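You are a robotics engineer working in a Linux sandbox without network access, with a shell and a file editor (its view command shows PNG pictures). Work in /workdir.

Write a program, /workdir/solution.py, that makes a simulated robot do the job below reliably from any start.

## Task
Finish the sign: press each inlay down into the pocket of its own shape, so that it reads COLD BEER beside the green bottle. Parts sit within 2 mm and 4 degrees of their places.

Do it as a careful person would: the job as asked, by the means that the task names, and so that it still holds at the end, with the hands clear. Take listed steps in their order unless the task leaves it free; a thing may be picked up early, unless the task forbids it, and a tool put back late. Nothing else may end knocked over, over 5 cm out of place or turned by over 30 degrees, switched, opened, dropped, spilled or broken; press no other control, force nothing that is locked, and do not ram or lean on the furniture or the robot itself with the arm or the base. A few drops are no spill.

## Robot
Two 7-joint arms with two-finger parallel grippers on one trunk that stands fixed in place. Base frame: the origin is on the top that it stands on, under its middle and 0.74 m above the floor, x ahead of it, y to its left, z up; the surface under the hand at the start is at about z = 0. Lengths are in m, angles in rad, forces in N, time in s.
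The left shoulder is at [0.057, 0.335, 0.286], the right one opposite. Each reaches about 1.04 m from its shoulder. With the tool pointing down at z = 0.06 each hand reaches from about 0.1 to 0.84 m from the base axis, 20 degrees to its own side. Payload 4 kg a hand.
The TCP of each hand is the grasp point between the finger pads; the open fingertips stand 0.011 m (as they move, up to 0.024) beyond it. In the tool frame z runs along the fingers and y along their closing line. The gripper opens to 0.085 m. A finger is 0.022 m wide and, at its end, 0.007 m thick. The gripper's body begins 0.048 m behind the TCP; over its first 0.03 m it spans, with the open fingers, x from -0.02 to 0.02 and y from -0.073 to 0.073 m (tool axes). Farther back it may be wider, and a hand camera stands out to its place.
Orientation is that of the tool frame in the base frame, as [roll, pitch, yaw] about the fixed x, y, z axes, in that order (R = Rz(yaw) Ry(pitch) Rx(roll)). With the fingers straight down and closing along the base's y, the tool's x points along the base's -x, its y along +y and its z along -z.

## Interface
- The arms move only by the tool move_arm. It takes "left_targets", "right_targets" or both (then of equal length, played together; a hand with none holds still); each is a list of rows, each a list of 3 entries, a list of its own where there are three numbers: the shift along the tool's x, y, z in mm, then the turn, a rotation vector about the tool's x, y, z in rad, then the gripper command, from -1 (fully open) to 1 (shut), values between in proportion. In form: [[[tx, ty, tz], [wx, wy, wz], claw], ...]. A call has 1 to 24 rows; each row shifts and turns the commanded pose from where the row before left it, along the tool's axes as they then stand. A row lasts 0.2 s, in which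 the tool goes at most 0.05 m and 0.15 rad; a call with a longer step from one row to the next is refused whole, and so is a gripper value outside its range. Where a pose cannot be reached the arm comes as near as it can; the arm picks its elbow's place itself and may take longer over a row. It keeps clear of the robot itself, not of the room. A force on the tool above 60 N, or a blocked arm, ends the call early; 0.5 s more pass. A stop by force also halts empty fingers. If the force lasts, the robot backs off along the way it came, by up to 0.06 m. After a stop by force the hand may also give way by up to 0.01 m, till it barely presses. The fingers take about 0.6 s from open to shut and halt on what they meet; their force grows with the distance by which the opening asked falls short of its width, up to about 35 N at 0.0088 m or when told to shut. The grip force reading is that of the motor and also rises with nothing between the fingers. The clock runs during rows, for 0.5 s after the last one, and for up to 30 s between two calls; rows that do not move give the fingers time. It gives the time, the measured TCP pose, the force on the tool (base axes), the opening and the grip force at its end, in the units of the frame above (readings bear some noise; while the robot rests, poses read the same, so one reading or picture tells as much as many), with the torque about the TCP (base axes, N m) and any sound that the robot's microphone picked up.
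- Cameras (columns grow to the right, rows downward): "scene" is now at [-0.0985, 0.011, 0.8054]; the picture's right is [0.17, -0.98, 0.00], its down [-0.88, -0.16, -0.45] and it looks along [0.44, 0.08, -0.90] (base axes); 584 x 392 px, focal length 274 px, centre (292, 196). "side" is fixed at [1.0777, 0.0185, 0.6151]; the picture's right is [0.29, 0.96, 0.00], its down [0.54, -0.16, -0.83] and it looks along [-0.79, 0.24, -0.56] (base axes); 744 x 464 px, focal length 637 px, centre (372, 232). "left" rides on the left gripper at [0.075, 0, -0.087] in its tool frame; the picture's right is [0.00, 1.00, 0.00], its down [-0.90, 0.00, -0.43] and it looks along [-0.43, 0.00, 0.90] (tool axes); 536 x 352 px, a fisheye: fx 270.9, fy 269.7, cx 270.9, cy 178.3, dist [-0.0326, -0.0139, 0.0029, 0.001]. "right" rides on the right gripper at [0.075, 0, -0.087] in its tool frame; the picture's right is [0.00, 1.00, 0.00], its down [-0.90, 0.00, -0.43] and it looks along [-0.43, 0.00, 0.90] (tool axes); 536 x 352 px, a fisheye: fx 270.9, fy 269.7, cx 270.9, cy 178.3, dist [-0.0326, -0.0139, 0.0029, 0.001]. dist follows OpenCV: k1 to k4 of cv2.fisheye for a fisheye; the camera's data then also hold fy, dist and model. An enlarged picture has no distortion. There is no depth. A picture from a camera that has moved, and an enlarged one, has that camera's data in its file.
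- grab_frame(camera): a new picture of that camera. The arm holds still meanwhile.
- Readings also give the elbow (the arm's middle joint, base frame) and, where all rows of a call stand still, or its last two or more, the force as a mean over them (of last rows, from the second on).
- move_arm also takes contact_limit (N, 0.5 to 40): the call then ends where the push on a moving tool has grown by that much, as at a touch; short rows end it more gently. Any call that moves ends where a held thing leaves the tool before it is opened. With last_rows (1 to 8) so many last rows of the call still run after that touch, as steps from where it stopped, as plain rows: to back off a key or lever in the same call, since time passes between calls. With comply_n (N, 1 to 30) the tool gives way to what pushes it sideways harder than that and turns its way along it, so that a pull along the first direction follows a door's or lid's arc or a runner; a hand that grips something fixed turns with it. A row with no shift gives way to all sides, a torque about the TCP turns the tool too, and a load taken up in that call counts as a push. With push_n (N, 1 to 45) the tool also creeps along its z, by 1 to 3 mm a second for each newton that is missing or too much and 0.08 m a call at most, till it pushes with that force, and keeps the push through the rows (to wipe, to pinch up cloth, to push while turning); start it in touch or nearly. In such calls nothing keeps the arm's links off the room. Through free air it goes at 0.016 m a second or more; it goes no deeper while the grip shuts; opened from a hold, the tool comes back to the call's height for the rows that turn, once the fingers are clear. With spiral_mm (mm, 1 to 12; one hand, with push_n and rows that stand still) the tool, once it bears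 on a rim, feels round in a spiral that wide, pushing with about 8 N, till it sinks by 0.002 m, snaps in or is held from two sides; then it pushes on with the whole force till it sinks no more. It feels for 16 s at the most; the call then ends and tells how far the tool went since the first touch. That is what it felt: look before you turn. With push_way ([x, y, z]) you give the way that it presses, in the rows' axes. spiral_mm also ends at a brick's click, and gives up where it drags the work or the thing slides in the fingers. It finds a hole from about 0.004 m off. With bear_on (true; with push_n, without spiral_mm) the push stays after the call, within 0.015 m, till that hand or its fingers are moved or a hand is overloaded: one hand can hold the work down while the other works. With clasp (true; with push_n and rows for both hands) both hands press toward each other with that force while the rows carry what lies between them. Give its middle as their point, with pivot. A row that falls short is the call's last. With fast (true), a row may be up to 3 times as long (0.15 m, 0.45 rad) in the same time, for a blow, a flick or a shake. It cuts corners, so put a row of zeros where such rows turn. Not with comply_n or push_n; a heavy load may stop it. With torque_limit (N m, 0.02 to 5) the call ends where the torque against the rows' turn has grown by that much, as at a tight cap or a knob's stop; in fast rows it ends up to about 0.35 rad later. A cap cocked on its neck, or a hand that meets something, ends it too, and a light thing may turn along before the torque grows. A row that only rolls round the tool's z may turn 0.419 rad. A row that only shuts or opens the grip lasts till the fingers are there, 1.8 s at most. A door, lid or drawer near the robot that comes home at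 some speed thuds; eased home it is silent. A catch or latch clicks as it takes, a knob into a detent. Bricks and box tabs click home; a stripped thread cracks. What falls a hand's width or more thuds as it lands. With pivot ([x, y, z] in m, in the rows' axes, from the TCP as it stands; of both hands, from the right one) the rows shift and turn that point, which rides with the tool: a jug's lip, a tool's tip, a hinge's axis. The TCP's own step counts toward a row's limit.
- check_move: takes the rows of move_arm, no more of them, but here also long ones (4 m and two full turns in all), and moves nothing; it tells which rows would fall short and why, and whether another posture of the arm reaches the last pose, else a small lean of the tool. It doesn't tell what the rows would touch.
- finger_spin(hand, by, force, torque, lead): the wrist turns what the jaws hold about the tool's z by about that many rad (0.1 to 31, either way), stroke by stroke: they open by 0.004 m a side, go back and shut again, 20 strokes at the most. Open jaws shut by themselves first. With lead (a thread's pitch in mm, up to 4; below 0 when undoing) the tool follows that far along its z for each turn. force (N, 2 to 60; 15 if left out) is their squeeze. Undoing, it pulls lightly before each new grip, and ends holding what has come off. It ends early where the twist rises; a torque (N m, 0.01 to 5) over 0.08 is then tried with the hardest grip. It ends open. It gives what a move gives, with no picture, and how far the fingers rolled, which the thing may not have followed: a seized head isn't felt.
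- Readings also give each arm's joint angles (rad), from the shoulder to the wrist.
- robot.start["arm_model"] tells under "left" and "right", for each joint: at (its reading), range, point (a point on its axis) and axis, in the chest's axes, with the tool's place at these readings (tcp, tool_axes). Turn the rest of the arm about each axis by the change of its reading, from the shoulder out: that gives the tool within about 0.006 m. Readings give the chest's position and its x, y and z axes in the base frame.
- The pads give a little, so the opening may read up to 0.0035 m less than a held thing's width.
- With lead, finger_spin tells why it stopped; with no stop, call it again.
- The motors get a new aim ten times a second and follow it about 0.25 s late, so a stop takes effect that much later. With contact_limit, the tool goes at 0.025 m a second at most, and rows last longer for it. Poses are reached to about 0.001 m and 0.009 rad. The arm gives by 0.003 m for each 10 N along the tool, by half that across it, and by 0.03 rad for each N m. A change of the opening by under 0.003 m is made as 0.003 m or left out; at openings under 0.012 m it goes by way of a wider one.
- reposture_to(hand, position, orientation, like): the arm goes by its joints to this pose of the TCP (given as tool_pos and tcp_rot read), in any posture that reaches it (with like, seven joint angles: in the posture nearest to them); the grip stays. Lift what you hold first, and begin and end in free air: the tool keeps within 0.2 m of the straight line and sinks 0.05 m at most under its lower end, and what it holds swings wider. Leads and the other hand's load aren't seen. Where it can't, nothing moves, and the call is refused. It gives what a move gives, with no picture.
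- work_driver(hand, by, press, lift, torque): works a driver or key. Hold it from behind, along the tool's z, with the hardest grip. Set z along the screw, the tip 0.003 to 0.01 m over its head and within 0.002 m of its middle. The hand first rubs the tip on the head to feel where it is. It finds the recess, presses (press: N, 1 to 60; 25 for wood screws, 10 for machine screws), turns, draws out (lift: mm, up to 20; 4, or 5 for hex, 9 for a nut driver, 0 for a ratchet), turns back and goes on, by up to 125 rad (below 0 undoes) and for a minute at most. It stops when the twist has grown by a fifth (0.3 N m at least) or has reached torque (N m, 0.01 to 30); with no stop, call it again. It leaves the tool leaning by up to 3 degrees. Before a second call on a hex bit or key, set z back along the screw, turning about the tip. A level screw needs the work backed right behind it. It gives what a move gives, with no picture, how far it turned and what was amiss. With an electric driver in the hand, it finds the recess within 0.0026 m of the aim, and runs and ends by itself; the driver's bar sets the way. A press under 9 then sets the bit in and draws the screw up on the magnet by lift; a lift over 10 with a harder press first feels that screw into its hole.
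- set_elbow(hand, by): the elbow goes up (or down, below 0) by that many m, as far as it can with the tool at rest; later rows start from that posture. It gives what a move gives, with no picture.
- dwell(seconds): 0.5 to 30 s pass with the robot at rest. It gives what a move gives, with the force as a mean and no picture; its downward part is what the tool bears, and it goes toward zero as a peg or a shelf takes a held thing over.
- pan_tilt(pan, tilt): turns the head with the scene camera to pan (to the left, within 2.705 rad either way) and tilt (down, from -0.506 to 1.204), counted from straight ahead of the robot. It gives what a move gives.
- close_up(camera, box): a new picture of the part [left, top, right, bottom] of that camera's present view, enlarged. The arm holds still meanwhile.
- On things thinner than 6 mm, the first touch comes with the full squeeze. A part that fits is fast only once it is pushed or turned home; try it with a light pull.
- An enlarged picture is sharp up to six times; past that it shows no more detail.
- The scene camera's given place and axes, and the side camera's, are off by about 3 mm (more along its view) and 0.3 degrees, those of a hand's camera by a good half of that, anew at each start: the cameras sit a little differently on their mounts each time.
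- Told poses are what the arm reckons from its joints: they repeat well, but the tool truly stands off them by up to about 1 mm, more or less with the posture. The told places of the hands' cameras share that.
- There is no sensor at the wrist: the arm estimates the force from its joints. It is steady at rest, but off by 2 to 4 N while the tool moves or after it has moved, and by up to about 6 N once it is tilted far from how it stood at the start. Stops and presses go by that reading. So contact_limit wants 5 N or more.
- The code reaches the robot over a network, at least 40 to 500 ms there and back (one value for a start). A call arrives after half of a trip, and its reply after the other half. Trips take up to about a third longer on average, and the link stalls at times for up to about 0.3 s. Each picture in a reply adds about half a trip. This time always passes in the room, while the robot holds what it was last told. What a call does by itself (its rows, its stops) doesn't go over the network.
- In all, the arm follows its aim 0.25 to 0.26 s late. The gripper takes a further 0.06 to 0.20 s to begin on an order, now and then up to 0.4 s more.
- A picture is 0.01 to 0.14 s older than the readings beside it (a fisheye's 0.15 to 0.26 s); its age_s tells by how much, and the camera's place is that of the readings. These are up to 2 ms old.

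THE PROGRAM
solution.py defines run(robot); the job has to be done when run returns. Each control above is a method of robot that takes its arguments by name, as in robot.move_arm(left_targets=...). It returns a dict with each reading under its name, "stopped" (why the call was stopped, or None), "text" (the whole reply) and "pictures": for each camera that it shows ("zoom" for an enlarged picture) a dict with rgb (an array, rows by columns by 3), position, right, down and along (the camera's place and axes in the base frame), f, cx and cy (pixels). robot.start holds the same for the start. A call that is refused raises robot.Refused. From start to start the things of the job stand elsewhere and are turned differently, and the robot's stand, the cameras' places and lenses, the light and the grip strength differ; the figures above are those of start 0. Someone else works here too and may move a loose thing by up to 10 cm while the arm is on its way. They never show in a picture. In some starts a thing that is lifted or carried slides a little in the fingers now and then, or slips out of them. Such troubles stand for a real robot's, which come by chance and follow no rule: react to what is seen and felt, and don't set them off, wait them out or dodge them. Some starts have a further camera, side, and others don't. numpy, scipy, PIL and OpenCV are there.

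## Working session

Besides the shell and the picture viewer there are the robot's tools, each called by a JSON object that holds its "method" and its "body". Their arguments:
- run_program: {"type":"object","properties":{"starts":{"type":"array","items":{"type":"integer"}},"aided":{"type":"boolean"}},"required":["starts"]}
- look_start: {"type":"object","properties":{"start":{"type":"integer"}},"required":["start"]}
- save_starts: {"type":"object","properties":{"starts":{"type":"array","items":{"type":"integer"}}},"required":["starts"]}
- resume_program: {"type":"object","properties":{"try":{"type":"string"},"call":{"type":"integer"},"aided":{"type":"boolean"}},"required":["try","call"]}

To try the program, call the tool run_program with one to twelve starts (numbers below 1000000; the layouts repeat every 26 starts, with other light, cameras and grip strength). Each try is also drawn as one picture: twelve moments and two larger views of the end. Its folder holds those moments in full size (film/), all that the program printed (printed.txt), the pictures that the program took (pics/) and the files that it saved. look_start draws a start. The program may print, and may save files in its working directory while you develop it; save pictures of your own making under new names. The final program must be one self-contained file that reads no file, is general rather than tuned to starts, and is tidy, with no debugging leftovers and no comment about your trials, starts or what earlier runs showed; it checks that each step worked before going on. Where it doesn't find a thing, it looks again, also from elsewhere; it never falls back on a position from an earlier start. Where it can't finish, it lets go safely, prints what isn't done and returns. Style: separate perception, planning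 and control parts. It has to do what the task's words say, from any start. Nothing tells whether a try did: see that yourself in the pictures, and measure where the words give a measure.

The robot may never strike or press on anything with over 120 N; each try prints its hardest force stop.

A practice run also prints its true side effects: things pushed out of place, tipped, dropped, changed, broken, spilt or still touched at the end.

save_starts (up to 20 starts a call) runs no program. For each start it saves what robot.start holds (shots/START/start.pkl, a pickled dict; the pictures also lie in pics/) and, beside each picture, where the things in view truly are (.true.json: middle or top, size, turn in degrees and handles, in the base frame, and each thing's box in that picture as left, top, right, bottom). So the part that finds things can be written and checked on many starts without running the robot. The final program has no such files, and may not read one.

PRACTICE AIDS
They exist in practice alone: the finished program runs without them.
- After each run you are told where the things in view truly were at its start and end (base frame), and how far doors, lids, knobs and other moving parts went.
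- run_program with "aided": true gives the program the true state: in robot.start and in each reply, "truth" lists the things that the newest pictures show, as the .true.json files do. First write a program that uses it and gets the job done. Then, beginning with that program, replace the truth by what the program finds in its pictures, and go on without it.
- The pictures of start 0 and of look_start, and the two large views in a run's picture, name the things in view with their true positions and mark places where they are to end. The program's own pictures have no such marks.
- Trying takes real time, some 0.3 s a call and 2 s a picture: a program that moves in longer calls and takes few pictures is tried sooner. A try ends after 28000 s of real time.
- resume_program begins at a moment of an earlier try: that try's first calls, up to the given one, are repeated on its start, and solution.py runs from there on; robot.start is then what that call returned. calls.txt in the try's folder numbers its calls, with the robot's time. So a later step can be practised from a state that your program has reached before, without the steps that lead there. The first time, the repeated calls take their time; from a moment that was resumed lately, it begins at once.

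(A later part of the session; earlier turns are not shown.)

```bash
cd /workdir; ls; ls dev runs; wc -l dev/main.py; sed -n 1,420p dev/main.py
```

```text
dev
m0.png
m1.png
m2.png
pics
runs
shots
solution.py
start0
dev:
ba.pkl
ba.py
base.py
core.py
det.py
ed.py
exp1.py
exp2.py
exp3.py
geo0.py
main.py
main_v1.py
mk.sh
src
sum.sh
t1.py
t10.py
t11.py
t12.py
t13.py
t14.py
t2.py
t3.py
t4.py
t5.py
t6.py
t7.py
t8.py
t9.py
tail.py
v1.py
v2.py
v3.py
v4.py
v5.py
v6.py
view.py

runs:
002_start0
003_start0
004_start0
005_start0
006_start0
007_start1
007_start10
007_start11
007_start12
007_start2
007_start3
007_start4
007_start5
007_start6
007_start7
007_start8
007_start9
008_start1
009_start2
010_start0
010_start2
010_start3
010_start4
010_start5
010_start6
011_start2
012_start7
012_start8
012_start9
1097 dev/main.py
"""Finishes the COLD BEER sign: finds each inlay, carries it over and presses it into its pocket.

Poses are 4 x 4 matrices in the base frame, lengths are in m and angles in rad. The frame of an
inlay, of a pocket and of the board lies in the middle of its top face, with y up the lettering.
"""
from collections import Counter, namedtuple
from itertools import product

import cv2
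import numpy as np
from numpy.linalg import inv, norm
from scipy import fft
from scipy.ndimage import map_coordinates
from scipy.optimize import least_squares
from scipy.spatial.transform import Rotation

MM = 0.001


class Setback(Exception):
    """A step did not have the result that it should have."""


# ======================================== Geometry ========================================

def frame(position=(0, 0, 0), turn=(0, 0, 0)):
    pose = np.eye(4)
    pose[:3, :3] = Rotation.from_rotvec(turn).as_matrix()
    pose[:3, 3] = position
    return pose


def flat(x=0.0, y=0.0, z=0.0, yaw=0.0):
    cos, sin = np.cos(yaw), np.sin(yaw)
    return np.array([[cos, -sin, 0, x], [sin, cos, 0, y], [0, 0, 1, z], [0, 0, 0, 1]])


def raised(pose, height):
    return flat(z=height) @ pose


def apply(pose, points):
    return np.asarray(points) @ pose[:3, :3].T + pose[:3, 3]


def twist(pose):
    return np.r_[pose[:3, 3], Rotation.from_matrix(pose[:3, :3]).as_rotvec()]


def near(pose, other, distance, angle):
    offset = twist(inv(pose) @ other)
    return norm(offset[:3]) < distance and norm(offset[3:]) < angle


def yaw_of(pose):
    return np.arctan2(pose[1, 0] - pose[0, 1], pose[0, 0] + pose[1, 1])


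def tilt_of(pose):
    return np.arccos(min(pose[2, 2], 1.0))


def level(pose):
    return flat(*pose[:3, 3], yaw_of(pose))


def leans(*angles):
    """No turn, and then a lean by each angle toward eight sides."""
    ways = np.arange(8) * np.pi / 4
    return [np.eye(4)] + [frame(turn=(angle * np.cos(way), angle * np.sin(way), 0)) for angle in angles for way in ways]


def with_z(points, z):
    return np.c_[points, np.broadcast_to(z, len(points))]


def square(centre, half):
    return np.array([centre[:3] + np.array([x, y, 0]) * half for x, y in product((-1, 0, 1), repeat=2)])


def sample_rings(rings):
    """Points 1 mm apart on closed polygons, without the corners, and their outward normals."""
    points, normals = [], []
    for ring in rings:
        for a, b in zip(ring, np.roll(ring, -1, axis=0)):
            length = norm(b - a)
            along = (b - a) / length
            count = max(0, int(length / MM - 1.4))
            points += [(a + b) / 2 + (i - (count - 1) / 2) * MM * along for i in range(count)]
            normals += [(along[1], -along[0])] * count
    return np.array(points), np.array(normals)


# ======================================== The parts ========================================

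THICKNESS = 18 * MM
SEATED_TOP = 12 * MM
POCKET_FLOOR = 5 * MM
LEAD_IN = 0.5 * MM

# Outer ring first, then the holes; in mm from the lower left corner.
OUTLINES = {
    "C": [[(9, 0), (29, 0), (38, 9), (38, 17), (27, 17), (27, 14), (24, 11), (14, 11), (11, 14), (11, 34),
           (14, 37), (24, 37), (27, 34), (27, 31), (38, 31), (38, 39), (29, 48), (9, 48), (0, 39), (0, 9)]],
    "O": [[(9, 0), (29, 0), (38, 9), (38, 39), (29, 48), (9, 48), (0, 39), (0, 9)],
          [(14, 11), (11, 14), (11, 34), (14, 37), (24, 37), (27, 34), (27, 14), (24, 11)]],
    "L": [[(0, 0), (38, 0), (38, 12), (12, 12), (12, 48), (0, 48)]],
    "D": [[(0, 0), (27, 0), (38, 11), (38, 37), (27, 48), (0, 48)],
          [(11, 11), (11, 37), (23, 37), (27, 33), (27, 15), (23, 11)]],
    "B": [[(0, 0), (31, 0), (38, 7), (38, 18), (32, 24), (38, 30), (38, 41), (31, 48), (0, 48)],
          [(11, 10), (11, 19), (26, 19), (26, 10)], [(11, 29), (11, 38), (26, 38), (26, 29)]],
    "E": [[(0, 0), (38, 0), (38, 10.5), (11, 10.5), (11, 19), (31, 19), (31, 29), (11, 29), (11, 37.5),
           (38, 37.5), (38, 48), (0, 48)]],
    "R": [[(0, 0), (11, 0), (11, 18), (18, 18), (26, 0), (38, 0), (29.5, 20.5), (38, 30), (38, 41), (31, 48),
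           (0, 48)], [(11, 28), (11, 38), (26, 38), (26, 28)]],
    "bottle": [[(3, 0), (31, 0), (34, 3), (34, 66), (24, 86), (23, 110), (24.5, 113), (24.5, 120),
                (9.5, 120), (9.5, 113), (11, 110), (10, 86), (0, 66), (0, 3)]],
}
BEVELLED = ("C", "O", "L", "D", "E")

# Where flat sides face each other, best first: middle (x, y), closing axis and width, in mm.
HOLDS = {
    "C": [(19, 24, "y", 48), (19, 24, "x", 38)],
    "O": [(19, 24, "y", 48), (19, 24, "x", 38)],
    "L": [(8, 24, "y", 48), (19, 8, "x", 38), (6, 28, "x", 12)],
    "D": [(16, 24, "y", 48), (19, 24, "x", 38)],
    "B": [(17, 24, "y", 48), (19, 24, "x", 38)],
    "E": [(19, 24, "y", 48), (19, 8, "x", 38), (19, 40, "x", 38)],
    "R": [(19, 24, "y", 48), (19, 33, "x", 38)],
    "bottle": [(17, 52, "x", 34), (17, 22, "x", 34), (17, 99, "x", 12.5)],
}


class Shape:
    """A flat part: an outline, THICKNESS deep."""
    CELL = 0.25 * MM

    def __init__(self, name, outline):
        self.name = name
        self.half = np.max(outline[0], axis=0) * MM / 2
        rings = [np.array(ring) * MM - self.half for ring in outline]
        self.points, self.normals = sample_rings(rings)
        self.rim_points, self.rim_normals = sample_rings(rings[:1])
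        self.bevel = 0.5 * MM if name in BEVELLED else 0.0
        self.green = name == "bottle"
        self.tint = np.float32([-1, 1, 0] if self.green else [0, 0.4, 0.6])
        self.origin = -self.half - 30 * MM
        mask = np.zeros(np.int32(-2 * self.origin[::-1] / self.CELL) + 1, np.uint8)
        cv2.fillPoly(mask, [np.int32(np.round((ring - self.origin) / self.CELL * 16)) for ring in rings], 1, shift=4)
        outside, inside = (cv2.distanceTransform(part, cv2.DIST_L2, 5) for part in (1 - mask, mask))
        self.field = (outside - inside) * self.CELL
        self.face = with_z(np.argwhere(self.field[::8, ::8].T < -1.5 * MM) * 8 * self.CELL + self.origin, 0)

    def distance(self, points):
        """Signed distance from the outline, seen from above."""
        cell = (points[..., :2] - self.origin) / self.CELL
        return map_coordinates(self.field, [cell[..., 1], cell[..., 0]], order=1, mode="nearest")

    def box(self, margin=0.0):
        return np.vstack([square([0, 0, z], np.r_[self.half + margin, 0]) for z in (0, -THICKNESS)])

    def hides(self, eye, points, margin):
        share = (np.linspace(-THICKNESS, 0, 7)[:, None] - points[:, 2]) / (eye[2] - points[:, 2])
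        on_ray = points + share[..., None] * (eye - points)
        return ((self.distance(on_ray) < margin) & (share > 0)).any(axis=0)

    def facing(self, eye):
        """How much of its side shows at each point of the outline, for each m of thickness."""
        return np.sum((eye[:2] - self.points) * self.normals, axis=1) / eye[2]

    def round_bevel(self, angle):
        """The outline, and its depth under the face, where the bevel has turned that far from the side."""
        return self.points - self.normals * self.bevel * (1 - np.cos(angle))[:, None], self.bevel * (1 - np.sin(angle))

    def edges(self, eye):
        """The outline of the top face, except where it can't be told from the foot of its side."""
        facing = self.facing(eye)
        points, depth = self.round_bevel(np.arctan(np.where(facing > 0, 1.0, -facing)))
        distinct = abs(facing - 0.06) > 0.06
        return with_z(points, -depth)[distinct], with_z(self.normals, 0)[distinct]

    def edges_and_foot(self, eye):
        facing = self.facing(eye)
        points, depth = self.round_bevel(np.arctan(facing))
        foot = with_z(points, depth + 0.6 * self.bevel + 0.3 * MM - THICKNESS)
        shown = (facing > 0.2) & ~self.hides(eye, foot, -0.3 * MM)
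        top, normals = self.edges(eye)
        return np.vstack([top, foot[shown]]), np.vstack([normals, with_z(self.normals, 0)[shown]])

    def pocket_edges(self, eye):
        """Where the light floor of this shape's pocket ends: at a wall's foot, or behind the near rim."""
        facing = np.sum((self.rim_points - eye[:2]) * self.rim_normals, axis=1) / eye[2]
        foot = facing > -0.095
        points = self.rim_points + self.rim_normals * np.where(foot, -0.07 * MM, LEAD_IN)[:, None]
        return with_z(points, np.where(foot, -POCKET_FLOOR, -0.2 * MM)), with_z(self.rim_normals, 0)


Part = namedtuple("Part", "shape pose")

SHAPES = {name: Shape(name, outline) for name, outline in OUTLINES.items()}
BOARD = Shape("board", [[(0, 0), (284, 0), (284, 158), (0, 158)]])
BRACKET = Shape("bracket", [[(0, 0), (46, 0), (46, 46), (0, 46)]])
BRACKETS = [Part(BRACKET, flat(x * MM, y * MM, -10 * MM)) for x, y in product((-134, 134), (-71, 71))]
POCKETS = [Part(SHAPES[name], flat(x * MM, y * MM)) for name, x, y in [
    ("C", -104, 36), ("O", -52, 36), ("L", 0, 36), ("D", 52, 36),
    ("B", -104, -36), ("E", -52, -36), ("E", 0, -36), ("R", 52, -36), ("bottle", 106, 0)]]
POCKET_TINT = np.float32([0, 1, 0])


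class World:
    """What is known of the board and the inlays.

    A pocket is pressed once an inlay was put into it, and filled while that inlay is seen to be there.
    """

    def __init__(self):
        self.board = None
        self.loose = []
        self.pressed, self.filled = set(), set()
        self.mishaps = []

    def pocket(self, index):
        return self.board @ POCKETS[index].pose

    def seat(self, index):
        return raised(self.pocket(index), SEATED_TOP)

    def open_pockets(self):
        return [index for index in range(len(POCKETS)) if index not in self.filled]

    def seated(self):
        return [Part(POCKETS[index].shape, self.seat(index)) for index in self.filled]

    def fixed(self):
        brackets = [Part(shape, self.board @ pose) for shape, pose in BRACKETS]
        return [Part(BOARD, self.board)] + brackets + self.seated()

    def lack(self, shape):
        """How many more open pockets than known loose inlays there are of a shape."""
        wanted = sum(POCKETS[index].shape is shape for index in self.open_pockets())
        return wanted - sum(inlay.shape is shape for inlay in self.loose)

    def missing(self):
        return [shape for shape in SHAPES.values() if self.lack(shape) > 0]

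    def forget(self, place, radius=20 * MM):
        self.loose = [inlay for inlay in self.loose if norm(inlay.pose[:2, 3] - place[:2, 3]) > radius]

    def note(self, inlay):
        self.forget(inlay.pose)
        self.loose.append(inlay)


# ======================================== The hand ========================================

FINGERS_DOWN = np.diag([-1.0, 1.0, -1.0, 1.0])
WRIST = flat(z=-0.3095)
CAMERA_MOUNT = frame((0.075, 0, -0.087), (0, -0.4451, 0)) @ flat(yaw=np.pi / 2)
FULL_GAP = 85 * MM
PAD_HALF_WIDTH = 11 * MM
FINGER_THICKNESS = 7.5 * MM


def fingertip(gap):
    """How far the fingertips stand beyond the TCP; they swing on links as they shut."""
    link, pivot = 57.15 * MM, 5 * MM
    return 11 * MM + np.sqrt(link ** 2 - (gap / 2 - pivot) ** 2) - np.sqrt(link ** 2 - (FULL_GAP / 2 - pivot) ** 2)


# ======================================== Perception ========================================

Fit = namedtuple("Fit", "pose support")
FAINT = 0.1
LOOSE_SPREAD = [5 * MM, 5 * MM, 10 * MM, 0.1, 0.1, 0.1]


def camera_pose(data):
    pose = frame(data["position"])
    pose[:3, :3] = Rotation.from_matrix(np.c_[data["right"], data["down"], data["along"]]).as_matrix()
    return pose


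class View:
    """What a camera at a pose can see; a hand's camera has the fingers in its way."""

    def __init__(self, lens, pose, tool=None, gap=0.0):
        self.lens, self.pose, self.tool, self.gap = lens, pose, tool, gap
        self.eye = pose[:3, 3]
        self.size = np.array(lens["rgb"].shape[1::-1])

    def pixels(self, points):
        lens = self.lens
        x, y, z = np.moveaxis(apply(inv(self.pose), points), -1, 0)
        if lens.get("model") == "fisheye":
            radius = np.maximum(np.hypot(x, y), 1e-9)
            angle = np.arctan2(radius, z)
            scale = angle * np.polyval(np.r_[lens["dist"][::-1], 1], angle ** 2) / radius
        else:
            scale = 1 / np.maximum(z, 1e-3)
        column, row = lens["cx"] + lens["f"] * x * scale, lens["cy"] + lens.get("fy", lens["f"]) * y * scale
        return np.stack([column, row], axis=-1) - 0.5

    def inside(self, pixels, margin):
        return ((pixels > margin) & (pixels < self.size - 1 - margin)).all(axis=-1)

    def box_round(self, points):
        pixels = self.pixels(points)
        low = np.clip(np.floor(pixels.min(axis=0)), 0, self.size - 20)
        high = np.clip(np.ceil(pixels.max(axis=0)), low + 20, self.size)
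        return [int(value) for value in (*low, *high)]

    def sees(self, points, blockers=(), margin=0.0):
        seen = self.inside(self.pixels(points), 4)
        for shape, pose in blockers:
            seen &= ~shape.hides(apply(inv(pose), self.eye), apply(inv(pose), points), 1.5 * MM + margin)
        return seen if self.tool is None else seen & ~self.behind_hand(points)

    def behind_hand(self, points):
        eye, points = apply(inv(self.tool), self.eye), apply(inv(self.tool), points)
        x, y, z = np.moveaxis(points + np.linspace(0, 0.8, 33)[:, None, None] * (eye - points), -1, 0)
        outward, back = abs(y) - self.gap / 2, fingertip(self.gap) - z
        thickness = 9 * MM + 0.8 * np.maximum(back - 10 * MM, 0)
        finger = (abs(x) < 12.5 * MM) & (back > -MM) & (outward > -MM) & (outward < thickness)
        body = (abs(x) < 22 * MM) & (abs(y) < 75 * MM) & np.where(outward > -2 * MM, back > 45 * MM, z < -56 * MM)
        return (finger | body).any(axis=0)

    def at_height(self, pose, z):
        """The pose moved along the line of sight to that height."""
        ray = pose[:3, 3] - self.eye
        return flat(*(ray * (z - pose[2, 3]) / ray[2])) @ pose


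class Picture(View):
    def __init__(self, data, correction, tool=None, gap=0.0):
        self.told = camera_pose(data)
        self.rgb = cv2.GaussianBlur(np.float32(data["rgb"]), (0, 0), 0.7)
        super().__init__(data, self.told @ correction, tool, gap)

    def colours(self, points):
        pixels = np.float32(self.pixels(points))[None]
        return cv2.remap(self.rgb, pixels, None, cv2.INTER_LINEAR, borderMode=cv2.BORDER_REPLICATE)[0] + 1

    def slopes(self, tint, places):
        """Which way the picture brightens at a grid of places, as complex numbers of size up to 1."""
        pixels = np.float32(self.pixels(places))
        spacing = np.median(norm(np.diff(pixels, axis=1), axis=-1))
        image = cv2.GaussianBlur(self.rgb @ tint, (0, 0), spacing / 2)
        dy, dx = np.gradient(cv2.remap(image, pixels, None, cv2.INTER_LINEAR, borderMode=cv2.BORDER_REPLICATE))
        return np.complex64((dx + 1j * dy) / np.sqrt(dx ** 2 + dy ** 2 + 16) * self.inside(pixels, 1))

    def steps(self, tint, points, normals, reach):
        """For each edge point, the strongest bright-to-dark step within reach pixels across the edge."""
        start = self.pixels(points)
        along = self.pixels(points + np.cross([0, 0, 1], normals) * 1e-4) - start
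        along /= norm(along, axis=1)[:, None]
        across = along[:, ::-1] * [1, -1]
        across *= np.sign(np.sum((self.pixels(points + normals * 1e-4) - start) * across, axis=1))[:, None]
        offsets = np.arange(-reach - 1, reach + 1.01, 0.5)
        at = start[:, None, None] + offsets[:, None, None] * across[:, None, None]
        at = at + np.arange(-2, 3)[:, None] * along[:, None, None]
        profile = map_coordinates(self.rgb @ tint, [at[..., 1], at[..., 0]], order=1, mode="nearest").mean(axis=2)
        fall = profile[:, :-2] - profile[:, 2:]
        best = np.clip(fall.argmax(axis=1), 1, fall.shape[1] - 2)
        before, peak, after = (fall[np.arange(len(points)), best + i] for i in (-1, 0, 1))
        fine = np.clip((before - after) / np.minimum(before - 2 * peak + after, -1e-9), -2, 2) / 4
        clear = (peak > max(1.5, FAINT * np.percentile(peak, 80))) & (peak >= before) & (peak >= after)
        return start + (offsets[best + 1] + fine)[:, None] * across, across, clear


def fit_edges(picture, edges, tint, guess, spread, reach, blockers=()):
    """Moves a model from the guess till its edges lie on those in the picture.

    spread is how far each of the six coordinates is expected to be off, reach how far an edge may be.
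    The support is the share of the visible model edges that the picture bears out.
    """
    pose, prior = guess, np.diag(1 / np.array(spread, float) ** 2)
    nudges = [frame(nudge[:3], nudge[3:]) for nudge in np.eye(6) * 1e-6]
    for reach in np.geomspace(reach, 0.3 * MM, 5):
        local, normals = edges(apply(inv(pose), picture.eye))
        seen = picture.sees(apply(pose, local), blockers, reach)
        if seen.sum() < 25:
            return Fit(pose, 0.0)
        local, normals = local[seen], normals[seen] @ pose[:3, :3].T
        pixel = np.median(apply(inv(picture.pose) @ pose, local)[:, 2]) / picture.lens["f"]
        found, across, clear = picture.steps(tint, apply(pose, local), normals, max(2, np.ceil(reach / pixel)))

        def misses(trial):
            return np.sum((picture.pixels(apply(trial, local)) - found) * across, axis=1) * pixel

        for tolerance in (0.6 * reach, 0.3 * reach, 0.2 * reach):
            miss = misses(pose)
            slope = np.array([misses(pose @ nudge) - miss for nudge in nudges]) / 1e-6
            weight = clear / ((1 + (miss / max(tolerance, pixel / 2)) ** 2) * max(0.25 * MM, reach / 2, pixel)) ** 2
            pull = slope @ (weight * miss) + prior @ twist(inv(guess) @ pose)
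            step = -np.linalg.solve(slope * weight @ slope.T + prior, pull)
            pose = pose @ frame(step[:3], step[3:])
    return Fit(pose, np.mean(clear & (abs(misses(pose)) < max(0.35 * MM, pixel))))


def match_outline(slopes, points, normals, cell):
    """For each place of a slope map, how well an outline that is bright inside lies there, and at what yaw."""
    points, normals = (vectors[:, 0] + 1j * vectors[:, 1] for vectors in (points / cell, normals))
    radius = int(abs(points).max()) + 1
    size = [fft.next_fast_len(length + radius) for length in slopes.shape]
    spectrum = fft.fft2(slopes, size)
    scores, yaws = np.zeros(slopes.shape), np.zeros(slopes.shape)
    for yaw in np.linspace(0, 2 * np.pi, 4 * radius, endpoint=False):
        turn = np.exp(1j * yaw)
        at = np.round(points * turn)
        stencil = np.zeros(size, np.complex64)
        np.add.at(stencil, (at.imag.astype(int), at.real.astype(int)), -normals * turn / len(points))
        score = fft.ifft2(spectrum * fft.fft2(stencil).conj()).real[:slopes.shape[0], :slopes.shape[1]]
        yaws[score > scores] = yaw
        scores = np.maximum(scores, score)
    return scores, yaws


def grid(half, cell):
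    x, y = np.meshgrid(np.arange(-half, half, cell), np.arange(-half, half, cell))
    return np.dstack([x, y, np.zeros_like(x)])
```

```bash
cd /workdir; sed -n 420,800p dev/main.py
```

```text
    return np.dstack([x, y, np.zeros_like(x)])


def board_edges(eye):
    parts = [(pose, *shape.pocket_edges(apply(inv(pose), eye))) for shape, pose in POCKETS]
    return np.vstack([apply(pose, points) for pose, points, _ in parts]), np.vstack([part[2] for part in parts])


def find_board(picture, centre, half, spread):
    """The dark board with its light pockets within half of the centre, or None."""
    cell = 3 * MM
    places = grid(half, cell) + centre
    points = np.vstack([BOARD.points] + [shape.rim_points + pose[:2, 3] for shape, pose in POCKETS])
    normals = np.vstack([-BOARD.normals] + [shape.rim_normals for shape, _ in POCKETS])
    scores, yaws = match_outline(picture.slopes(POCKET_TINT, places), points, normals, cell)
    peak = np.unravel_index(scores.argmax(), scores.shape)
    guesses = [flat(*places[peak], yaws[peak] + flip) for flip in (0, np.pi)]
    fits = [fit_edges(picture, board_edges, POCKET_TINT, guess, spread, 6 * MM) for guess in guesses]
    best = max(fits, key=lambda fit: fit.support)
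    return best.pose if best.support > 0.65 else None


def solve_mount(sightings):
    """The board's pose and the error of a hand camera's mount, from (picture, board pose) pairs."""
    corners = BOARD.box()[:9]

    def unpack(x):
        return flat(x[0], x[1], THICKNESS, x[2]), frame(x[3:6], x[6:])

    def misses(x):
        board, mount = unpack(x)
        seen = [apply(picture.told @ mount @ inv(picture.pose) @ pose, corners) for picture, pose in sightings]
        return np.r_[np.ravel(seen - apply(board, corners)) / MM, x[3:6] / (3 * MM), x[6:] / 0.004]

    first = sightings[0][1]
    return unpack(least_squares(misses, np.r_[first[:2, 3], yaw_of(first), np.zeros(6)], x_scale=MM).x)


def likeness(picture, shape, fit):
    """How much of the picture a fit explains by its edges and its even face; 0 for a wrong colour."""
    face = picture.colours(apply(fit.pose, shape.face))
    around = picture.colours(apply(fit.pose, with_z(shape.rim_points + shape.rim_normals * 6 * MM, 0)))
    colour = red, green, blue = np.median(face, axis=0)
    paler = blue / red > 1.22 * np.percentile(around[:, 2] / around[:, 0], 25)
    if not (green > 1.25 * red and green > 1.15 * blue if shape.green else paler and green < 1.1 * red):
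        return 0.0
    even = np.mean(norm(face - colour, axis=1) < 0.18 * norm(colour))
    return len(shape.points) * (5 * fit.support - 3) + len(shape.face) * (3 * even - 1.5)


def find_inlays(picture, plane, half, cell, shapes=tuple(SHAPES.values())):
    """The inlays whose top lies in a plane, within half of its origin."""
    places = grid(half, cell)
    maps = {shape: match_outline(picture.slopes(shape.tint, apply(plane, places)), shape.points, shape.normals, cell)
            for shape in shapes}
    promise = np.max([(scores - 0.72) * len(shape.points) for shape, (scores, _) in maps.items()], axis=0)
    found = []
    while promise.max() > 0:
        spot = norm(places - places[np.unravel_index(promise.argmax(), promise.shape)], axis=-1) < 5 * MM
        promise[spot] = 0
        top = max(scores[spot].max() for scores, _ in maps.values())
        readings = []
        for (shape, (scores, yaws)), flip in product(maps.items(), (0, np.pi)):
            best = scores[spot].argmax()
            if scores[spot][best] > top - 0.12:
                guess = plane @ flat(*places[spot][best], yaws[spot][best] + flip)
                spread = [5 * MM, 5 * MM, 2 * MM, 0.01, 0.01, 0.1]
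                fit = fit_edges(picture, shape.edges, shape.tint, guess, spread, 3 * MM)
                readings.append((likeness(picture, shape, fit), Part(shape, fit.pose)))
        merit, inlay = max(readings, key=lambda reading: reading[0])
        if merit > 0:
            found.append(inlay)
            promise[inlay.shape.distance(apply(inv(inlay.pose) @ plane, places)) < 14 * MM] = 0
    return found


def fit_inlay(picture, edges, tint, guesses):
    """The pose that the picture bears out best, or None; guesses are (pose, spread), the likeliest first."""
    best = Fit(None, 0.55)
    for guess, spread in guesses:
        if best.support < 0.85:
            fit = fit_edges(picture, edges, tint, guess, spread, 3 * MM)
            best = fit if fit.support > best.support + 0.05 else best
    return best.pose


def measure_loose(picture, inlay):
    """The full pose of an inlay that may lie on something or lean against it."""
    guesses = [(picture.at_height(inlay.pose, inlay.pose[2, 3] + dz) @ lean, LOOSE_SPREAD)
               for lean, dz in product(leans(0.25), (0, 9 * MM, -9 * MM))]
    pose = fit_inlay(picture, inlay.shape.edges, inlay.shape.tint, guesses)
    return level(pose) if pose is not None and tilt_of(pose) < 0.05 else pose


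def find_leaning(picture, place, half, shape, known):
    """The pose of an inlay near the place that need not lie flat and is none of the known ones, or None."""
    def is_new(pose):
        return all(norm(picture.at_height(pose, other[2, 3])[:2, 3] - other[:2, 3]) > 12 * MM for _, other in known)

    guesses = [picture.at_height(inlay.pose, place[2, 3])
               for lean in leans(0.3, 0.6) for inlay in find_inlays(picture, place @ lean, half, 2 * MM, [shape])]
    fits = [fit_edges(picture, shape.edges, shape.tint, guess, LOOSE_SPREAD, 3 * MM) for guess in guesses]
    fits = [fit for fit in fits if fit.support > 0.7 and is_new(fit.pose)]
    return max(fits, key=lambda fit: likeness(picture, shape, fit)).pose if fits else None


def measure_held(picture, shape, expected):
    """The pose of the inlay in the tool frame; between the pads it can only slide and swing."""
    closing = abs(expected[1, :3])
    snug = np.r_[1.5 * MM - 0.8 * MM * closing, 0.004 + 0.02 * closing]
    slid = np.r_[4 * MM - 3 * MM * closing, 0.01 + 0.1 * closing]
    guesses = [(picture.tool @ expected, snug)]
    guesses += [(picture.tool @ frame((x * MM, 0, z * MM), (0, swing, 0)) @ expected, slid)
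                for swing, x, z in product((0, -0.2, 0.2), (0, -5, 5), (0, 5))]
    pose = fit_inlay(picture, shape.edges_and_foot, shape.tint, guesses)
    return None if pose is None else inv(picture.tool) @ pose


def measure_pocket(picture, shape, guess, blockers):
    spread = [3 * MM, 3 * MM, MM, 0.003, 0.003, 0.005]
    starts = [guess @ flat(*offset) for offset in square([0, 0, 0], 2.5 * MM)]
    fits = [fit_edges(picture, shape.pocket_edges, POCKET_TINT, start, spread, 2 * MM, blockers) for start in starts]
    best = max(fits, key=lambda fit: fit.support)
    return best.pose if best.support > 0.6 else None


def resting(view, inlay, world):
    """An inlay that was seen from afar, put at the height of what lies under it."""
    for shape, pose in world.seated() + [Part(BOARD, world.board)]:
        on_top = view.at_height(level(inlay.pose), pose[2, 3] + THICKNESS)
        if shape.distance(apply(inv(pose) @ on_top, [[0, 0, 0]]))[0] < 0:
            return Part(inlay.shape, on_top)
    return Part(inlay.shape, view.at_height(level(inlay.pose), THICKNESS))


def is_at(shape, pose, place, distance, angle):
    twins = (pose, pose @ flat(yaw=np.pi)) if shape.name == "O" else (pose,)
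    return any(near(twin, place, distance, angle) for twin in twins)


# ======================================== Planning ========================================

GRIP_DEPTH = 9.5 * MM
LOOK_HEIGHT = 55 * MM
CARRY_TOP = 62 * MM

Grasp = namedtuple("Grasp", "tool width cost key")
Plan = namedtuple("Plan", "hand inlay pocket grasp")


class Reach:
    """An arm's workspace, in polar coordinates of its wrist about its shoulder.

    The winding is the hand's yaw counted from the arm's azimuth. The last joint lets it run
    from -2 pi to 0, so a route that keeps within that never has to unwind.
    """
    NEAREST, FARTHEST = 0.247, 0.730

    def __init__(self, shoulder):
        self.shoulder = np.asarray(shoulder)

    def polar(self, tool):
        x, y, _ = (tool @ WRIST)[:3, 3] - self.shoulder
        azimuth, yaw = np.arctan2(y, x), yaw_of(tool @ FINGERS_DOWN)
        lean = twist(flat(yaw=-yaw) @ tool @ FINGERS_DOWN)[3:5]
        return np.r_[np.hypot(x, y), azimuth, tool[2, 3], (yaw - azimuth) % (2 * np.pi) - 2 * np.pi, lean]

    def tool(self, radius, azimuth, z, winding, lean_x=0.0, lean_y=0.0):
        wrist = flat(*self.shoulder, azimuth) @ flat(radius, yaw=winding) @ frame(turn=(lean_x, lean_y, 0))
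        tool = wrist @ FINGERS_DOWN @ inv(WRIST)
        return raised(tool, z - tool[2, 3])

    def above(self, place, z, winding):
        """The upright tool pose at that height that comes nearest to being over the place."""
        x, y = place[:2] - self.shoulder[:2]
        return self.tool(np.clip(np.hypot(x, y), 0.28, 0.64), np.arctan2(y, x), z, winding)

    def route(self, start, goal, count):
        return [self.tool(*point) for point in np.linspace(self.polar(start), self.polar(goal), count + 1)[1:]]

    def strain(self, tool):
        """0 well within the workspace, 1 at its limits and infinite beyond them."""
        wrist = (tool @ WRIST)[:3, 3] - self.shoulder
        winding = (yaw_of(tool @ FINGERS_DOWN) - np.arctan2(wrist[1], wrist[0])) % (2 * np.pi)
        margin = min((norm(wrist) - self.NEAREST) / 0.04, (self.FARTHEST - norm(wrist)) / 0.04,
                     (np.pi - abs(winding - np.pi) - 0.2) / 0.4)
        return max(0.0, 1 - margin) if margin > 0 else np.inf


def grasps(shape):
    """Tool poses in the inlay's frame; the hand may lean in the plane of its pads."""
    for rank, (x, y, axis, width) in enumerate(HOLDS[shape.name]):
        for flip, lean in product((0, np.pi), (0, -0.15, 0.15, -0.3, 0.3, -0.45, 0.45)):
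            depth = GRIP_DEPTH - PAD_HALF_WIDTH * abs(np.sin(lean))
            tips = flat(*(np.array([x, y]) * MM - shape.half), -depth, flip + (np.pi / 2 if axis == "x" else 0))
            tool = tips @ FINGERS_DOWN @ frame(turn=(0, lean, 0)) @ flat(z=-fingertip(width * MM))
            yield Grasp(tool, width * MM, 1.5 * rank + 8 * abs(lean), (shape.name, rank, flip))


GRASPS = {shape: list(grasps(shape)) for shape in SHAPES.values()}


def look_pose(inlay_pose, grasp):
    return inlay_pose @ raised(grasp.tool, LOOK_HEIGHT)


def finger_room(inlay, grasp, world):
    """How far each finger may stand off the inlay's side without meeting anything else."""
    tool = inlay.pose @ grasp.tool
    others = [part for part in world.loose if norm(part.pose[:3, 3] - inlay.pose[:3, 3]) > 20 * MM] + world.fixed()
    outward = np.arange(0, 20) * MM
    x, y, side = np.meshgrid(np.linspace(-1, 1, 5) * (PAD_HALF_WIDTH + MM), outward + grasp.width / 2, (-1, 1))
    tips = apply(tool, np.stack([x, y * side, np.full(x.shape, fingertip(grasp.width))], axis=-1))
    blocked = tips[..., 2] < MM
    for shape, pose in others:
        if norm(pose[:2, 3] - tool[:2, 3]) < norm(shape.half) + 60 * MM:
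            local = apply(inv(pose), tips)
            blocked |= (shape.distance(local) < 0) & (local[..., 2] < 1.5 * MM)
    return min(outward[blocked.any(axis=(1, 2))], default=outward[-1]) - FINGER_THICKNESS


def opening(inlay, grasp, world):
    return grasp.width + 2 * np.clip(finger_room(inlay, grasp, world) / 2, 1.5 * MM, 7 * MM)


def stations(plan, world):
    """The tool poses that a plan passes: over the inlay, at it, over the pocket and in it."""
    inlay, seat, tool = plan.inlay.pose, world.seat(plan.pocket), plan.grasp.tool
    return [look_pose(inlay, plan.grasp), inlay @ tool, look_pose(seat, plan.grasp), seat @ tool]


def rank_plans(world, reaches, active, failures):
    """All ways to bring a loose inlay to its pocket, the easiest first; what lies on top goes first."""
    ranked = []
    for inlay, pocket in product(world.loose, world.open_pockets()):
        if POCKETS[pocket].shape is not inlay.shape:
            continue
        for grasp in GRASPS[inlay.shape]:
            room = finger_room(inlay, grasp, world)
            if room < MM:
                continue
            base = grasp.cost + max(0.0, 9 - room / MM) ** 2 / 8 - 20 * (inlay.pose[2, 3] > THICKNESS + 4 * MM)
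            for hand, reach in reaches.items():
                plan = Plan(hand, inlay, pocket, grasp)
                strain = max(reach.strain(tool) for tool in stations(plan, world))
                if strain <= 1:
                    cost = base + 2 * strain + (hand != active) + 4 * failures[hand, grasp.key]
                    ranked.append((cost, plan))
    return [plan for _, plan in sorted(ranked, key=lambda entry: entry[0])]


def viewing_pose(view_from, reach, held, pocket, blockers):
    """A tool pose beside the pocket from which the camera sees the most of it past the held inlay."""
    over = raised(pocket, CARRY_TOP - THICKNESS) @ inv(held.pose)
    rim = apply(pocket, with_z(held.shape.rim_points[::3], -POCKET_FLOOR / 2))

    def merit(tool):
        seen = view_from(tool).sees(rim, blockers + [Part(held.shape, tool @ held.pose)], 2 * MM)
        return seen.mean() - 5 * norm(tool[:2, 3] - over[:2, 3]) - 0.1 * reach.strain(tool)

    shifts = product((35 * MM, 42 * MM, 50 * MM, 60 * MM), np.arange(12) * np.pi / 6 + yaw_of(pocket))
    return max((flat(size * np.cos(way), size * np.sin(way)) @ over for size, way in shifts), key=merit)


# ======================================== Control ========================================

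PARK_AZIMUTH = {"left": 1.3, "right": -0.15}


class Head:
    def __init__(self, robot):
        self.robot = robot
        self.correction = np.eye(4)
        self.frame = None

    def turn(self, pan, tilt):
        self.robot.pan_tilt(pan=pan, tilt=tilt)
        self.frame = self.robot.grab_frame(camera="scene")["pictures"]["scene"]
        return Picture(self.frame, self.correction)

    def look(self, points):
        box = View(self.frame, camera_pose(self.frame) @ self.correction).box_round(points)
        return Picture(self.robot.close_up(camera="scene", box=box)["pictures"]["zoom"], self.correction)


class Arm:
    """One arm with its gripper and camera. Each move starts from the measured pose, so errors don't add up."""
    ROW_SHIFT, ROW_TURN, MOST_ROWS = 40 * MM, 0.14, 24

    def __init__(self, robot, hand):
        self.robot, self.hand = robot, hand
        self.lens = robot.start["pictures"][hand]
        first, second = robot.start["arm_model"][hand]["point"][:2]
        self.reach = Reach(np.add(robot.start["chest position"], [*first[:2], second[2]]))
        self.correction = np.eye(4)
        self.claw = -1.0
        self.parked = False
        self.read(robot.start)

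    def read(self, reply):
        self.pose = frame(reply[self.hand + "_tool_pos"])
        self.pose[:3, :3] = Rotation.from_euler("xyz", reply[self.hand + "_tcp_rot"]).as_matrix()
        self.gap = reply[self.hand + "_finger_gap"]
        self.stopped = reply["stopped"]

    def row(self, start, end):
        step = twist(inv(start) @ end)
        return [(step[:3] / MM).tolist(), step[3:].tolist(), self.claw]

    def rows(self, poses, stride):
        rows = []
        for start, end in zip([self.pose] + poses, poses):
            shift, turn = end[:3, 3] - start[:3, 3], twist(inv(start) @ end)[3:]
            count = int(np.ceil(max(norm(shift) / stride, norm(turn) / self.ROW_TURN, 1)))
            between = [flat(*shift * share) @ start @ frame(turn=turn * share) for share in np.linspace(0, 1, count + 1)]
            rows += [self.row(a, b) for a, b in zip(between, between[1:])]
        return rows

    def play(self, rows, rest=0, **options):
        rows = rows + [[[0, 0, 0], [0, 0, 0], self.claw]] * rest
        self.parked = False
        for first in range(0, len(rows), self.MOST_ROWS):
            targets = {self.hand + "_targets": rows[first:first + self.MOST_ROWS]}
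            self.read(self.robot.move_arm(**targets, **options))
            if self.stopped:
                break

    def move(self, *poses, rest=0, stride=ROW_SHIFT, **options):
        """Moves through free air along straight lines."""
        self.play(self.rows(list(poses), stride), rest, **options)
        if self.stopped or not near(self.pose, poses[-1], 6 * MM, 0.06):
            raise Setback(f"the {self.hand} arm did not arrive ({self.stopped or 'it fell short'})")

    def travel(self, goal, rest=0):
        """Swings round the shoulder to the goal."""
        fine = [self.pose] + self.reach.route(self.pose, goal, 8)
        steps = np.array([twist(inv(a) @ b) for a, b in zip(fine, fine[1:])])
        size = max(norm(steps[:, :3], axis=1).max() / self.ROW_SHIFT, norm(steps[:, 3:], axis=1).max() / self.ROW_TURN)
        self.move(*self.reach.route(self.pose, goal, int(8.2 * size) + 1), rest=rest)

    def lift(self, height):
        self.play(self.rows([raised(self.pose, max(0.0, height))], 15 * MM))

    def press(self, force):
        """Goes down till it pushes with that force."""
        self.play(self.rows([raised(self.pose, -40 * MM)], 2 * MM), contact_limit=force)

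    def can_follow(self, poses):
        rows = [self.row(start, end) for start, end in zip([self.pose] + poses, poses)]
        return "short" not in self.robot.check_move(**{self.hand + "_targets": rows})["text"]

    def set_gap(self, gap):
        """Takes effect with the next rows."""
        self.claw = float(np.clip(1 - 2 * gap / FULL_GAP, -1, 1))

    def grip(self, gap):
        self.set_gap(gap)
        self.play([], rest=2)

    def park(self):
        if not self.parked:
            winding = np.clip(self.reach.polar(self.pose)[3], -5.5, -0.8)
            self.travel(self.reach.tool(0.38, PARK_AZIMUTH[self.hand], 0.25, winding))
            self.parked = True

    def view_from(self, tool):
        return View(self.lens, tool @ CAMERA_MOUNT @ self.correction, tool, self.gap)

    def look(self, points):
        reply = self.robot.close_up(camera=self.hand, box=self.view_from(self.pose).box_round(points))
        return Picture(reply["pictures"]["zoom"], self.correction, self.pose, self.gap)


class Transfer:
    """Takes one inlay from where it lies into its pocket."""
    HOVER = 2 * MM
    TOUCH, PRESS = 10, 20

    def __init__(self, arm, plan, world):
        self.arm, self.world = arm, world
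        self.inlay, self.index, self.grasp = plan.inlay, plan.pocket, plan.grasp
```

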